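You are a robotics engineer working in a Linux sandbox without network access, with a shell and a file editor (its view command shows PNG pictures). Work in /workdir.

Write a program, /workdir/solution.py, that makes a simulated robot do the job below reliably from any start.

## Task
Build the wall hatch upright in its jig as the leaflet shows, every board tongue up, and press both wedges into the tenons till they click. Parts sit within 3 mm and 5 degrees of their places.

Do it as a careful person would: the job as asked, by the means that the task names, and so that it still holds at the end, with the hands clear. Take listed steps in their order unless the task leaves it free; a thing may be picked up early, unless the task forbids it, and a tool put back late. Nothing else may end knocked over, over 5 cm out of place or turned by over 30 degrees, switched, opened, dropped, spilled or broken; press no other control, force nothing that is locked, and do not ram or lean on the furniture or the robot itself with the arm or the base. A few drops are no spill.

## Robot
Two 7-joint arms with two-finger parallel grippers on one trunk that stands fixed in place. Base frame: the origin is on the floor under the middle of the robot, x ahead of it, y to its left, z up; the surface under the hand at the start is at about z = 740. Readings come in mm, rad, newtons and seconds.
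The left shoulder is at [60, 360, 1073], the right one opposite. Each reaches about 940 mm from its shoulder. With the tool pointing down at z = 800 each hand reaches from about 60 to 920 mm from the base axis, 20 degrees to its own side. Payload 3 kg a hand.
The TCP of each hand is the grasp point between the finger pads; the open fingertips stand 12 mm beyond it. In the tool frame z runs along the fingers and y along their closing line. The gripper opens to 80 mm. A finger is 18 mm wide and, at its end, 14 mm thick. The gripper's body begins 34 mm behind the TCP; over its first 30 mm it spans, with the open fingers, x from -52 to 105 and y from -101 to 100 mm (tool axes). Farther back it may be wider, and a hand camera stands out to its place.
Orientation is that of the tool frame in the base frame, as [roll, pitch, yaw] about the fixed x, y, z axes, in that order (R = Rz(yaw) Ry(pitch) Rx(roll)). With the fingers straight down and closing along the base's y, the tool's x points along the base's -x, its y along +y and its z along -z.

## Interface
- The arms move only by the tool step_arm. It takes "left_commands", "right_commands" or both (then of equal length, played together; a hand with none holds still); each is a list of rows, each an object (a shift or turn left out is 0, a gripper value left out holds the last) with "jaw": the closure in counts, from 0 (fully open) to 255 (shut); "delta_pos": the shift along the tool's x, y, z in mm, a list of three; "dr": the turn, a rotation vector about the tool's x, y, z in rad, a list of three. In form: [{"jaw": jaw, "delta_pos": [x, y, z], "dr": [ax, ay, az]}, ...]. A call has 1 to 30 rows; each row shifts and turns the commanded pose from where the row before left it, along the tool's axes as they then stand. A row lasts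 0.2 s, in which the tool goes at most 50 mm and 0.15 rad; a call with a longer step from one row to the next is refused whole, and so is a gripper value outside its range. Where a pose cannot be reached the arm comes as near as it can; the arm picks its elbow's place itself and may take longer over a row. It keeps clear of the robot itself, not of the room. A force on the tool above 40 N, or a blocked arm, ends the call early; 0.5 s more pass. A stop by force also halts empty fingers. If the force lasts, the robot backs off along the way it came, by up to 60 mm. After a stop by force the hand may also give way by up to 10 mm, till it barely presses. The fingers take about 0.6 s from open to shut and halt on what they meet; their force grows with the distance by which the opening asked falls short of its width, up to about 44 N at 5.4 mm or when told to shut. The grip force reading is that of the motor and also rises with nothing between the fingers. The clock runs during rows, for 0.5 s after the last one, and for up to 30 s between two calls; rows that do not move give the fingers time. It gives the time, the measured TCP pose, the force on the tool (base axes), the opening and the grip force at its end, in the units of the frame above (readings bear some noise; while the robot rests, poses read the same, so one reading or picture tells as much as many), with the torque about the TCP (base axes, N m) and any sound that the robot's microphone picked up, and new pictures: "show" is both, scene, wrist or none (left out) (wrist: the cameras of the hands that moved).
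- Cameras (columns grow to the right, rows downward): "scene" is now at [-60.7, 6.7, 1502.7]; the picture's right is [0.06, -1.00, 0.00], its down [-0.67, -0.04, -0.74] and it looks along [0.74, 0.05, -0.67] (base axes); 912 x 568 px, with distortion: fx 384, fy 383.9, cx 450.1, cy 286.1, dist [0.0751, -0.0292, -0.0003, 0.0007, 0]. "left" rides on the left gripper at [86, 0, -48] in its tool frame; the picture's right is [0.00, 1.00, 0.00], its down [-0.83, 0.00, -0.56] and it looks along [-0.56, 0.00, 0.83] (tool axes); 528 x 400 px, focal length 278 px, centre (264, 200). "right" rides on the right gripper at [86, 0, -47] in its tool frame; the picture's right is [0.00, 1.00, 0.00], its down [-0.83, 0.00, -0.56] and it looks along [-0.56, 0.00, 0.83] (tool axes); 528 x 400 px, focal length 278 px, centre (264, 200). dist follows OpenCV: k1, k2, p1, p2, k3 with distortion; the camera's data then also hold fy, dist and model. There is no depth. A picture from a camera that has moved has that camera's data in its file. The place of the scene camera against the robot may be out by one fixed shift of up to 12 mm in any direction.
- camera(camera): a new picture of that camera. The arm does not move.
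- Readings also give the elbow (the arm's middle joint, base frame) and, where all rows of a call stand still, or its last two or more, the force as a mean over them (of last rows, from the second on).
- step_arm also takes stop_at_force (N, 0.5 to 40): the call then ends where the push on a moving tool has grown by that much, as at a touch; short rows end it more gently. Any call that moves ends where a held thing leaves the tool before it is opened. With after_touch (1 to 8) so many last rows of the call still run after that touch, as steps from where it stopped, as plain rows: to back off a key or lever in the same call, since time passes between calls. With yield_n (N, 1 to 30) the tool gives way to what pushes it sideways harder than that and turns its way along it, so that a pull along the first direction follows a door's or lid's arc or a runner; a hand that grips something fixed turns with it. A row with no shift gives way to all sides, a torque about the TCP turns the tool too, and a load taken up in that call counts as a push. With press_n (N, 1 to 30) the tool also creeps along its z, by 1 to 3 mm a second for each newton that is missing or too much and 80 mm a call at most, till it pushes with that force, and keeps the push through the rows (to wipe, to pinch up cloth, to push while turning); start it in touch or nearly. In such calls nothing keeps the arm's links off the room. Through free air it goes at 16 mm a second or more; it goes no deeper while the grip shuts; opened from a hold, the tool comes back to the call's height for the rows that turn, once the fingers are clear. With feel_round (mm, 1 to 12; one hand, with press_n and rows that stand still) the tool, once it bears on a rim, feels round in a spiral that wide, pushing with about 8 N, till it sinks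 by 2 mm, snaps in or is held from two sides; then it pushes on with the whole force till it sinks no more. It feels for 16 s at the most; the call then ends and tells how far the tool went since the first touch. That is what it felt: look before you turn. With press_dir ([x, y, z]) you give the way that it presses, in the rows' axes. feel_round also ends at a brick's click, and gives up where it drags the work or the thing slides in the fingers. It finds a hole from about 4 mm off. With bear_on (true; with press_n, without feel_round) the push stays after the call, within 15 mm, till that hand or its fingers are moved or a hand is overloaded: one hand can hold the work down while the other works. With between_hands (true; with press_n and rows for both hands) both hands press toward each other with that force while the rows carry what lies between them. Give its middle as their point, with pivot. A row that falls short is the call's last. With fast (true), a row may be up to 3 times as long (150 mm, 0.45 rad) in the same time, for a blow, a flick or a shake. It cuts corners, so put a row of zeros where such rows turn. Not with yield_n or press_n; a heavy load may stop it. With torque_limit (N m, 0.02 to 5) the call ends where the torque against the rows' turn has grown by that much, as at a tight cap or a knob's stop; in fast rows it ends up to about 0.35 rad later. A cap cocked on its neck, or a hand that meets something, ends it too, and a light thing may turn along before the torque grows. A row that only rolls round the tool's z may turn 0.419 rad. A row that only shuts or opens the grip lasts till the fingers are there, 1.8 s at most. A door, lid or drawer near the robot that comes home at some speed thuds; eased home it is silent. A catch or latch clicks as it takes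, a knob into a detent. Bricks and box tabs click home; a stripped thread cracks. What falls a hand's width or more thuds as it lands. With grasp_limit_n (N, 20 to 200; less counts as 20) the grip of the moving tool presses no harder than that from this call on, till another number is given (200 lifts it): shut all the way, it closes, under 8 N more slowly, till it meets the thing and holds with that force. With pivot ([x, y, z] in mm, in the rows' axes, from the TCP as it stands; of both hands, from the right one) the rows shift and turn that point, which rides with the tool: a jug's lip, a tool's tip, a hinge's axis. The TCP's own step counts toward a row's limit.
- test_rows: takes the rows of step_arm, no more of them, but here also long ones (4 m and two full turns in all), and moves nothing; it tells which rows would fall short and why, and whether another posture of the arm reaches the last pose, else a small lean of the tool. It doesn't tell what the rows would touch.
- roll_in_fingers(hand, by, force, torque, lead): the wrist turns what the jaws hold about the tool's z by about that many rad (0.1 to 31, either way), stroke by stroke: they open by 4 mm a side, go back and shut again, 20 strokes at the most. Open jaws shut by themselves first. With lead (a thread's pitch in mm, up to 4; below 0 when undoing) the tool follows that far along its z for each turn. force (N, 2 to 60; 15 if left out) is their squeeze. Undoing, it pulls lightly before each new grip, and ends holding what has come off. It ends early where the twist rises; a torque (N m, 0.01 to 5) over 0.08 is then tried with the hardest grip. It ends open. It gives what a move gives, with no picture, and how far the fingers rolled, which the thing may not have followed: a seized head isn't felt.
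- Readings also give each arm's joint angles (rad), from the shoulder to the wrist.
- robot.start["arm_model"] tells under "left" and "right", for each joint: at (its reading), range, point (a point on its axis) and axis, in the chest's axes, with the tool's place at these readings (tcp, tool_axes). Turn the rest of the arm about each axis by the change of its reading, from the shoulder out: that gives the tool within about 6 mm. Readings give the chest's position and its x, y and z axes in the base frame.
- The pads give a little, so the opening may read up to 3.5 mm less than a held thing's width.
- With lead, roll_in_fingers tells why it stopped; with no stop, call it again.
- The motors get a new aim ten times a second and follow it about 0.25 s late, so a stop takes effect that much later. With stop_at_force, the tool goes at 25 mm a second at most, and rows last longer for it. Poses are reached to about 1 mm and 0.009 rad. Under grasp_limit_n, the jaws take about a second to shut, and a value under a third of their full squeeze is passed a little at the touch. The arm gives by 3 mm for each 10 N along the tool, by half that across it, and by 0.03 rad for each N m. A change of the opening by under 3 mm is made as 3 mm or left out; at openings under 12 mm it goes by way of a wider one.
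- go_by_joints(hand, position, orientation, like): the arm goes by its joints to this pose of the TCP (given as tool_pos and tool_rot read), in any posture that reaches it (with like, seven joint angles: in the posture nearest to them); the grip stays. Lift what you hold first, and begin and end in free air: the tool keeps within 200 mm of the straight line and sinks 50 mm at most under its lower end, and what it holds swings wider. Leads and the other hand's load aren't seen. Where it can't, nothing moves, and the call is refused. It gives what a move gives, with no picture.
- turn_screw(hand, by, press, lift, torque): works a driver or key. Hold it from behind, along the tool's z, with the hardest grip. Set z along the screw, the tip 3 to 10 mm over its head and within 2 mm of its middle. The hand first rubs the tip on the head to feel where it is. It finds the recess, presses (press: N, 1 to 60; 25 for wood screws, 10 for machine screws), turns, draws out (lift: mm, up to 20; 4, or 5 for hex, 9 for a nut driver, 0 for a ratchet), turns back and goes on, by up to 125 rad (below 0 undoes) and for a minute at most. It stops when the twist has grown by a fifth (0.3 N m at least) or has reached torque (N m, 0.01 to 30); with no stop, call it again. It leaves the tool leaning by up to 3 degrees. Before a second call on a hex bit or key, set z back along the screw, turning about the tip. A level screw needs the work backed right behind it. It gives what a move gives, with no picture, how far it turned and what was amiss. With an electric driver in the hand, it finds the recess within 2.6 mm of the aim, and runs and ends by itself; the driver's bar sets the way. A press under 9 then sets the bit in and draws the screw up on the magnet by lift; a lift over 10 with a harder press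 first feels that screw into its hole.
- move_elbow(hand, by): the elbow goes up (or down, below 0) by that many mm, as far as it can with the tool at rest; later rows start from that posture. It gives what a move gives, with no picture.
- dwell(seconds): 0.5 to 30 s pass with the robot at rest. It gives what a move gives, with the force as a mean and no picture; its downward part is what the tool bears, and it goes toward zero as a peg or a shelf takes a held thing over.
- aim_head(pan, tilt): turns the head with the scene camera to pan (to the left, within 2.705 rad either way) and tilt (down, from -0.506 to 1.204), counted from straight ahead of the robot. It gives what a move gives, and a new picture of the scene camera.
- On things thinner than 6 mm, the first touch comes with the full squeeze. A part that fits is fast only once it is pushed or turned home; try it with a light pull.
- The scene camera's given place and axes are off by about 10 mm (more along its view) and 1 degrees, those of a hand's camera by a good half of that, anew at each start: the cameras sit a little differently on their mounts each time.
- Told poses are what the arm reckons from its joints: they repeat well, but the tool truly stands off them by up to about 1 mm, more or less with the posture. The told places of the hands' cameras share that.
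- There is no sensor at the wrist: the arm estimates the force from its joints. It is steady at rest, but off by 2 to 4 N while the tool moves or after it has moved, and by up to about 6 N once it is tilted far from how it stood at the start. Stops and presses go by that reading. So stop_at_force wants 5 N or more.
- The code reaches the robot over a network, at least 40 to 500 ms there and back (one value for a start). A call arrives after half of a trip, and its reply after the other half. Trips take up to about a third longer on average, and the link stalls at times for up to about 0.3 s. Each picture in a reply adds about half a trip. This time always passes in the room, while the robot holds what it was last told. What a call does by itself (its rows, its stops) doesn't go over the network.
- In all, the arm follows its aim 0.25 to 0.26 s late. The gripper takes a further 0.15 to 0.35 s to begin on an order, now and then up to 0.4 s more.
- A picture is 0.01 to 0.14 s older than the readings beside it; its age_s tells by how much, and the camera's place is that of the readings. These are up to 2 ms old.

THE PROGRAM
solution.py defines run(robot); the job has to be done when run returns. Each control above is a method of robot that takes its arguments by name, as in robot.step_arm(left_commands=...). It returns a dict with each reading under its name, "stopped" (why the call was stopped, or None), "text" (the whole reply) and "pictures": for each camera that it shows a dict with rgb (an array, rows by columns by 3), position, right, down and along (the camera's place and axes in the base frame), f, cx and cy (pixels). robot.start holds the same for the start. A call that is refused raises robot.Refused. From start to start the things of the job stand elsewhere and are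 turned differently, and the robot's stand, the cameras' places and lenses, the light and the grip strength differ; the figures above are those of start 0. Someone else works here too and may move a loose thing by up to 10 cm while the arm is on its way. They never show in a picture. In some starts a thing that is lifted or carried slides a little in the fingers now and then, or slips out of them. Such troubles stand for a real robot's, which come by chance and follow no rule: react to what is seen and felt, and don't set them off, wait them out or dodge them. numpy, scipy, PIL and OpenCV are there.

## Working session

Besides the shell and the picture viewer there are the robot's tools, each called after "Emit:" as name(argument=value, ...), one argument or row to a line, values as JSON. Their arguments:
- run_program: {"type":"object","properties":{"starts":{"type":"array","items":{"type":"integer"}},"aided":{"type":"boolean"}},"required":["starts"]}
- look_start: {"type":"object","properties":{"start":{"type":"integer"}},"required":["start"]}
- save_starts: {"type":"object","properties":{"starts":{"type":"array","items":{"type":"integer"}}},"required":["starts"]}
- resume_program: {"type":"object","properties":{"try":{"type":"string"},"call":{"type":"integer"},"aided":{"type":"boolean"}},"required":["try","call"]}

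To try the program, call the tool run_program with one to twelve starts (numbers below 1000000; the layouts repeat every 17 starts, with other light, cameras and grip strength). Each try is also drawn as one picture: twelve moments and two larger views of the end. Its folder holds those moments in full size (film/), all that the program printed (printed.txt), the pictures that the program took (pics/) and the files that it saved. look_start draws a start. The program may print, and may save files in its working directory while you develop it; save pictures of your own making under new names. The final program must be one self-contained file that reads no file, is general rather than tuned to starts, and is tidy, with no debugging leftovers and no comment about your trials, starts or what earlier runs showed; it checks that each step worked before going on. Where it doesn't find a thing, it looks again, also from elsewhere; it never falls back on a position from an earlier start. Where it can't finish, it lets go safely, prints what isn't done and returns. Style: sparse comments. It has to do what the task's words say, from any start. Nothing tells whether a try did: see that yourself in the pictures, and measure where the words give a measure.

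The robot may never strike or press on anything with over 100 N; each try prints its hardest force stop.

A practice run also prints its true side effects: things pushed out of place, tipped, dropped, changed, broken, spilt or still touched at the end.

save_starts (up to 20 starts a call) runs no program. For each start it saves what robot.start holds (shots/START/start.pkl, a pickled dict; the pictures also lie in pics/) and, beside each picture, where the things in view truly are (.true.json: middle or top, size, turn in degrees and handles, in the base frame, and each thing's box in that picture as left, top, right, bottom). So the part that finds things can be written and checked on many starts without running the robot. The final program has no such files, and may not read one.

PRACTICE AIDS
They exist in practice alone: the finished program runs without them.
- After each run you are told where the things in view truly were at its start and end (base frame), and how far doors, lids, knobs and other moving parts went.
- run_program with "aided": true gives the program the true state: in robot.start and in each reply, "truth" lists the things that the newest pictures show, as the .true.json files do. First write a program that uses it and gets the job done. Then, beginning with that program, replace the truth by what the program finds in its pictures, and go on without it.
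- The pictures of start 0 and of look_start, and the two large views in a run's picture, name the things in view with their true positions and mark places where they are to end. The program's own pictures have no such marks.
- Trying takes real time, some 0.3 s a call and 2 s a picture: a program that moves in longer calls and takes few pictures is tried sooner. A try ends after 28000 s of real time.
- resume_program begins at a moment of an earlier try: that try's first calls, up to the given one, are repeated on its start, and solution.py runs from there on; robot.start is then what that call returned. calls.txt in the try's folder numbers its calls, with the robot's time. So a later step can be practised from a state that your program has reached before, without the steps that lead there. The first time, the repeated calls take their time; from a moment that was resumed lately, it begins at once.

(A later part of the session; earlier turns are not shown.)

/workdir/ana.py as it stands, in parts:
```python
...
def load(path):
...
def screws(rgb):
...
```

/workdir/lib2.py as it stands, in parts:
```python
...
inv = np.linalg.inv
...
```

View /workdir/v/a.png

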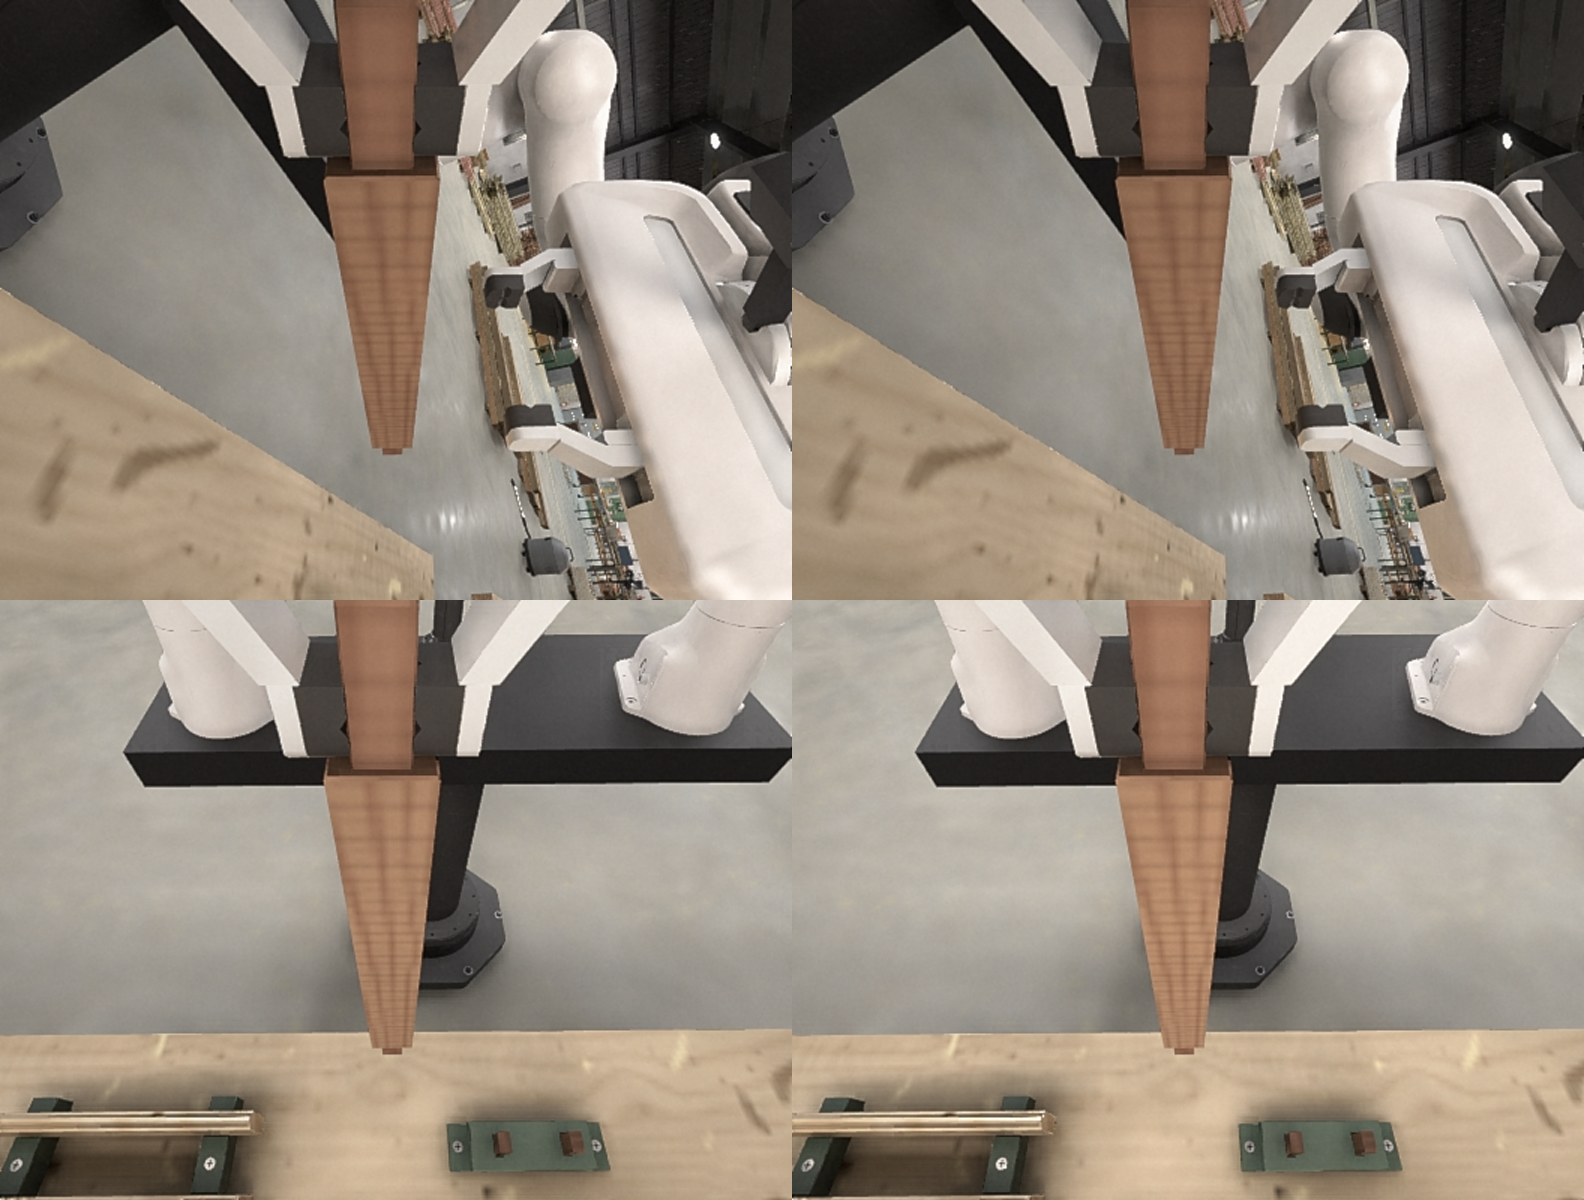

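```bash
mkdir -p /workdir/src && cd /workdir/src && cat > a_geo.py <<'E'
"""Builds the wall hatch in its jig: rail, stiles, boards, top rail, wedges.

Poses are 4 x 4 matrices in mm. A box is the matrix that maps the cube [-1, 1]^3 onto it.
"""
import itertools

import cv2
import numpy as np
from numpy.linalg import inv, norm
from scipy.sparse.csgraph import dijkstra
from scipy.spatial.transform import Rotation

RANDOM = np.random.default_rng(0)
X, Y, Z = np.eye(3)


class Trouble(Exception):
    """A step did not work out."""


# ---------------------------------------------------------------- geometry

def frame(position=(0, 0, 0), axes=np.eye(3)):
    T = np.eye(4)
    T[:3, :3], T[:3, 3] = axes, position
    return T


def shift(x=0, y=0, z=0):
    return frame((x, y, z))


def turn(axis, degrees):
    return frame(axes=Rotation.from_rotvec(np.multiply(axis, degrees), degrees=True).as_matrix())


def twist(v):
    return frame(v[:3], Rotation.from_rotvec(v[3:]).as_matrix())


def unit(v):
    return v / (norm(v, axis=-1, keepdims=True) + 1e-9)


def aimed(position, z, y):
    z = unit(np.asarray(z, float))
    x = unit(np.cross(y, z))
    return frame(position, np.column_stack([x, np.cross(z, x), z]))


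def carry(T, points):
    return points @ T[:3, :3].T + T[:3, 3]


def rotation_vector(R):
    sine = np.stack([R[..., 2, 1] - R[..., 1, 2], R[..., 0, 2] - R[..., 2, 0], R[..., 1, 0] - R[..., 0, 1]], -1) / 2
    cosine = (R[..., 0, 0] + R[..., 1, 1] + R[..., 2, 2] - 1) / 2
    return unit(sine) * np.arctan2(norm(sine, axis=-1), cosine)[..., None]


def box(*spans):
    spans = np.array([s if np.ndim(s) else (-s, s) for s in spans], float)
    return frame(spans.mean(1), np.diag(np.ptp(spans, axis=1) / 2))


def clearance(moving, fixed, most=40.0):
    """Least gap between each set of moving boxes (..., k, 4, 4) and the fixed ones (m, 4, 4)."""
    sets = moving.reshape(-1, *moving.shape[-3:])
    least = np.full(len(sets), most)
    middle, half = sets[..., :3, 3], abs(sets[..., :3, :3]).sum(-1)
    for B in fixed:
        n, k = np.nonzero((abs(middle - B[:3, 3]) - half - abs(B[:3, :3]).sum(-1)).max(-1) < least[:, None])
        if not len(n):
            continue
        a, b = sets[n, k, :3, :3], B[:3, :3]
        ua, ub = unit(a.swapaxes(1, 2)), np.broadcast_to(unit(b.T), a.shape)
        axes = np.concatenate([ua, ub, unit(np.cross(ua[:, :, None], ub[:, None] + 1e-4)).reshape(-1, 9, 3)], 1)
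        apart = abs(axes @ (middle[n, k] - B[:3, 3])[..., None])[..., 0]
        np.minimum.at(least, n, (apart - abs(axes @ a).sum(-1) - abs(axes @ b).sum(-1)).max(1))
    return least.reshape(moving.shape[:-3])


def hidden(eye, points, boxes):
    """Which points the boxes hide from the eye."""
    result = np.zeros(len(points), bool)
    for B in inv(boxes):
        start = carry(B, eye)
        way = carry(B, points) - start + 1e-9
        a, b = (-1 - start) / way, (1 - start) / way
        enter, leave = np.minimum(a, b).max(1), np.maximum(a, b).min(1)
        result |= (enter < leave) & (enter < 1) & (enter > 0)
    return result

E
cat > c_arm.py <<'E'

# ---------------------------------------------------------------- arms

HAND = np.array([box(21, 101, (-62, -34)), box(32, 102, (-128, -62)), box((-52, -20), 24, (-84, -43)),
                 box((30, 80), 10, (-82, -58)), box((75, 105), 15, (-76, -38)),
                 box(44, 44, (-157, -100)), box((44, 90), 28, (-150, -104))])
REST = np.array([0.2, 0.5, 0.0, 1.7, 0.0, 1.0, -0.8])
STIFF = np.array([0.5, 1.0, 0.7, 0.3, 0.25, 0.3, 0.05])
STRETCHED = 0.5


def hand_boxes(opening):
    w = opening / 2
    finger = np.array([box(9, (w, w + 14), (-10, 12)), box(10.5, (w + 7, w + 27), (-34, -10))])
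    return np.concatenate([finger, turn(Z, 180) @ finger, HAND])


class Chain:
    """Kinematics and rough shape of one arm."""

    def __init__(self, start, name):
        model = start['arm_model'][name]
        chest = frame(start['chest position'], np.transpose(start['chest axes']))
        self.side = 1 if name == 'left' else -1
        self.zero = np.array(model['at'])
        self.low, self.high = np.transpose(model['range']).copy()
        self.low[3] = STRETCHED
        self.points = p = carry(chest, np.array(model['point']))
        self.axes = a = unit(np.array(model['axis']) @ chest[:3, :3].T)
        self.tool = chest @ aimed(model['tcp'], model['tool_axes'][2], model['tool_axes'][1])
        self.screws = np.zeros((7, 4, 4))
        self.screws[:, :3, :3] = np.cross(np.eye(3), a[:, None])
        self.screws[:, :3, 3] = np.cross(p, a)
        elbow_axis, wrist_axis = (v * np.sign(v @ Y) * -self.side for v in (a[3], a[5]))
        forearm = aimed(p[5], a[4] * np.sign(a[4] @ (p[5] - p[3])), wrist_axis)
        wrist = aimed(p[5], self.tool[:3, 2], wrist_axis)
        out = np.sign(wrist[:3, 0] @ (p[6] - p[5]))
        self.links = np.array([aimed(p[1], p[3] - p[1], elbow_axis) @ box(75, 110, (0, 390)),
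                               forearm @ box(62, 62, (-400, -150)), forearm @ box(55, (-50, 125), (-190, 48)),
                               wrist @ box(sorted([-48 * out, 132 * out]), (-44, 50), (-82, 51))])
        self.link_joints = [2, 4, 4, 5]
        self.stock = np.clip(RANDOM.normal(REST, [0.6, 0.45, 0.5, 0.6, 1.6, 0.6, 1.8], (40000, 7)), self.low, self.high)
        self.stock_keys = self.key(self.reach(self.stock))

    @staticmethod
    def key(T):
        return np.concatenate([T[:, :3, 3] / 250, T[:, :3, 0] * 0.7, T[:, :3, 2] * 1.3], 1).astype(np.float32)

    def frames(self, q):
        angle = (q - self.zero)[..., None, None]
        steps = np.eye(4) + np.sin(angle) * self.screws + (1 - np.cos(angle)) * (self.screws @ self.screws)
        for i in range(1, 7):
            steps[..., i, :, :] = steps[..., i - 1, :, :] @ steps[..., i, :, :]
        return steps

    def reach(self, q):
        return self.frames(q)[..., 6, :, :] @ self.tool

    def boxes(self, q, on_tool, tool=None):
        frames = self.frames(q)
        tool = frames[..., 6, :, :] @ self.tool if tool is None else tool
        return np.concatenate([tool[..., None, :, :] @ on_tool, frames[..., self.link_joints, :, :] @ self.links], -3)

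    def strain(self, q):
        room = np.minimum(q - self.low, self.high - q)
        return ((q - REST) ** 2 @ STIFF) * 0.3 + (np.maximum(0.35 - room, 0) ** 2).sum(-1) * 12

    def solve(self, goals, q, rounds, ease=0.0):
        """Least-motion inverse kinematics, as the arm does it; with ease it also relaxes the posture."""
        for i in range(rounds + 1):
            frames = self.frames(q)
            tool = frames[:, 6] @ self.tool
            error = np.concatenate([goals[:, :3, 3] - tool[:, :3, 3],
                                    300 * rotation_vector(goals[:, :3, :3] @ tool[:, :3, :3].swapaxes(1, 2))], 1)
            if i == rounds:
                return q, norm(error, axis=1) < 0.5
            axes = (frames[..., :3, :3] @ self.axes[..., None])[..., 0]
            arms = tool[:, None, :3, 3] - (frames[..., :3, :3] @ self.points[..., None])[..., 0] - frames[..., :3, 3]
            J = np.concatenate([np.cross(axes, arms), 300 * axes], 2)
            wish = (REST - q) * STIFF + 3 * (np.maximum(self.low + 0.35 - q, 0) - np.maximum(q + 0.35 - self.high, 0))
            wish = wish * (ease if i < rounds - 5 else 0)
            rest = error[..., None] - J.swapaxes(1, 2) @ wish[..., None]
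            step = wish + (J @ np.linalg.solve(J.swapaxes(1, 2) @ J + 10 * np.eye(6), rest))[..., 0]
            q = np.clip(q + step / np.maximum(1, abs(step).max(1, keepdims=True) / 0.4), self.low, self.high)

    def postures(self, goals, seeds=4):
        """A few relaxed postures for each tool pose: (n, seeds, 7), and which of them reach it."""
        nearness = 2 * self.key(goals) @ self.stock_keys.T - (self.stock_keys ** 2).sum(1)
        q = self.stock[np.argpartition(-nearness, seeds, axis=1)[:, :seeds]].reshape(-1, 7)
        q, good = self.solve(np.repeat(goals, seeds, 0), q, 22, ease=0.25)
        return q.reshape(-1, seeds, 7), good.reshape(-1, seeds)

    def within_reach(self, T):
        shoulder, elbow, wrist = self.points[[1, 3, 5]]
        length = norm(elbow - shoulder) + norm(wrist - elbow)
        at_tool, seen = carry(inv(self.tool), wrist), (inv(T) @ np.append(shoulder, 1))[..., :3]
        return np.hypot(norm(seen[..., :2], axis=-1) - norm(at_tool[:2]), seen[..., 2] - at_tool[2]) < length

E
cd /workdir && cat > tools.py <<'E'
import numpy as np, pickle, cv2, sys, glob
np.set_printoptions(precision=2, suppress=True, linewidth=200)
def source(names=None):
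    return ''.join(open(f).read() for f in sorted(glob.glob('/workdir/src/[a-y]_*.py')) if names is None or f.split('/')[-1][0] in names)
def scene_proj(p,P):
    C=np.array([p['right'],p['down'],p['along']]).T
    q=(P-np.array(p['position']))@C; xy=q[:,:2]/q[:,2:]
    if 'dist' in p:
        r2=(xy**2).sum(1,keepdims=True); d=p['dist']; xy=xy*(1+d[0]*r2+d[1]*r2*r2)
    return xy*p['f']+[p['cx'],p['cy']], q[:,2]>20
CUBE=np.array([[x,y,z] for x in(-1,1) for y in(-1,1) for z in(-1,1)],float)
def draw_boxes(im,p,boxes,k=2,col=(255,0,0)):
    for B in boxes:
        uv,ok=scene_proj(p,CUBE@B[:3,:3].T+B[:3,3])
        for i in range(8):
            for j in range(i):
                if bin(i^j).count('1')==1 and ok[i] and ok[j]: cv2.line(im,tuple((uv[i]*k).astype(int).tolist()),tuple((uv[j]*k).astype(int).tolist()),col,1,cv2.LINE_AA)
E
cat > t1.py <<'E'
from tools import *
exec(source('ac'))
import time
st=pickle.load(open('shots/0/start.pkl','rb'))
t=time.time(); ch={h:Chain(st,h) for h in('left','right')}; print(time.time()-t)
ims=[]
for f,k in (('runs/008_start0/s0.pkl',1.5),('runs/008_start0/sb0.pkl',1.5),('runs/008_start0/h0.pkl',2)):
    r=pickle.load(open(f,'rb')); h,p=list(r['pictures'].items())[0]
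    im=cv2.resize(p['rgb'],None,fx=k,fy=k,interpolation=cv2.INTER_CUBIC)
    for n in ch:
        if n==h: continue
        B=ch[n].boxes(np.array(r[n+'_joint angles']),hand_boxes(r[n+'_width']))
        draw_boxes(im,p,B[:-4],k,(255,0,0)); draw_boxes(im,p,B[-3:],k,(0,120,255))
    ims.append(im[:520,:1368] if h=='scene' else np.pad(im,((0,0),(0,1368-im.shape[1]),(0,0)))[:640])
cv2.imwrite('v/a.png',np.vstack(ims)[:,:,::-1])
DOWN=np.diag([-1.,1,-1,1])
for y,a in((-6,10),(-10,10),(-15,10),(-25,5),(-40,0),(0,15)):
    G=np.array([shift(785,y,z)@turn(X,a)@turn(Z,-90)@DOWN for z in range(1000,1080,2)])
    t=time.time(); q,ok=ch['right'].postures(G); print(y,a,1000+2*np.nonzero(ok.any(1))[0].max(),ch['right'].within_reach(G).sum()*2+998,q[0,0],time.time()-t)
E
python3 t1.py
```

```text
0.22435665130615234
-6 10 1020 1022 [ 0.44  1.02 -0.05  0.68  0.2   1.37  1.95] 0.01566028594970703
-10 10 1028 1030 [ 0.43  1.   -0.05  0.72  0.21  1.36  1.94] 0.014225244522094727
-15 10 1036 1038 [ 0.43  0.98 -0.05  0.76  0.21  1.34  1.93] 0.014821529388427734
-25 5 1018 1018 [ 0.44  1.02 -0.07  0.67  0.14  1.42  1.96] 0.01468658447265625
-40 0 1008 1010 [ 0.45  1.05 -0.11  0.62  0.09  1.48  1.96] 0.014712333679199219
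0 15 1048 1048 [ 0.42  0.97 -0.02  0.79  0.27  1.29  1.91] 0.014946699142456055
```

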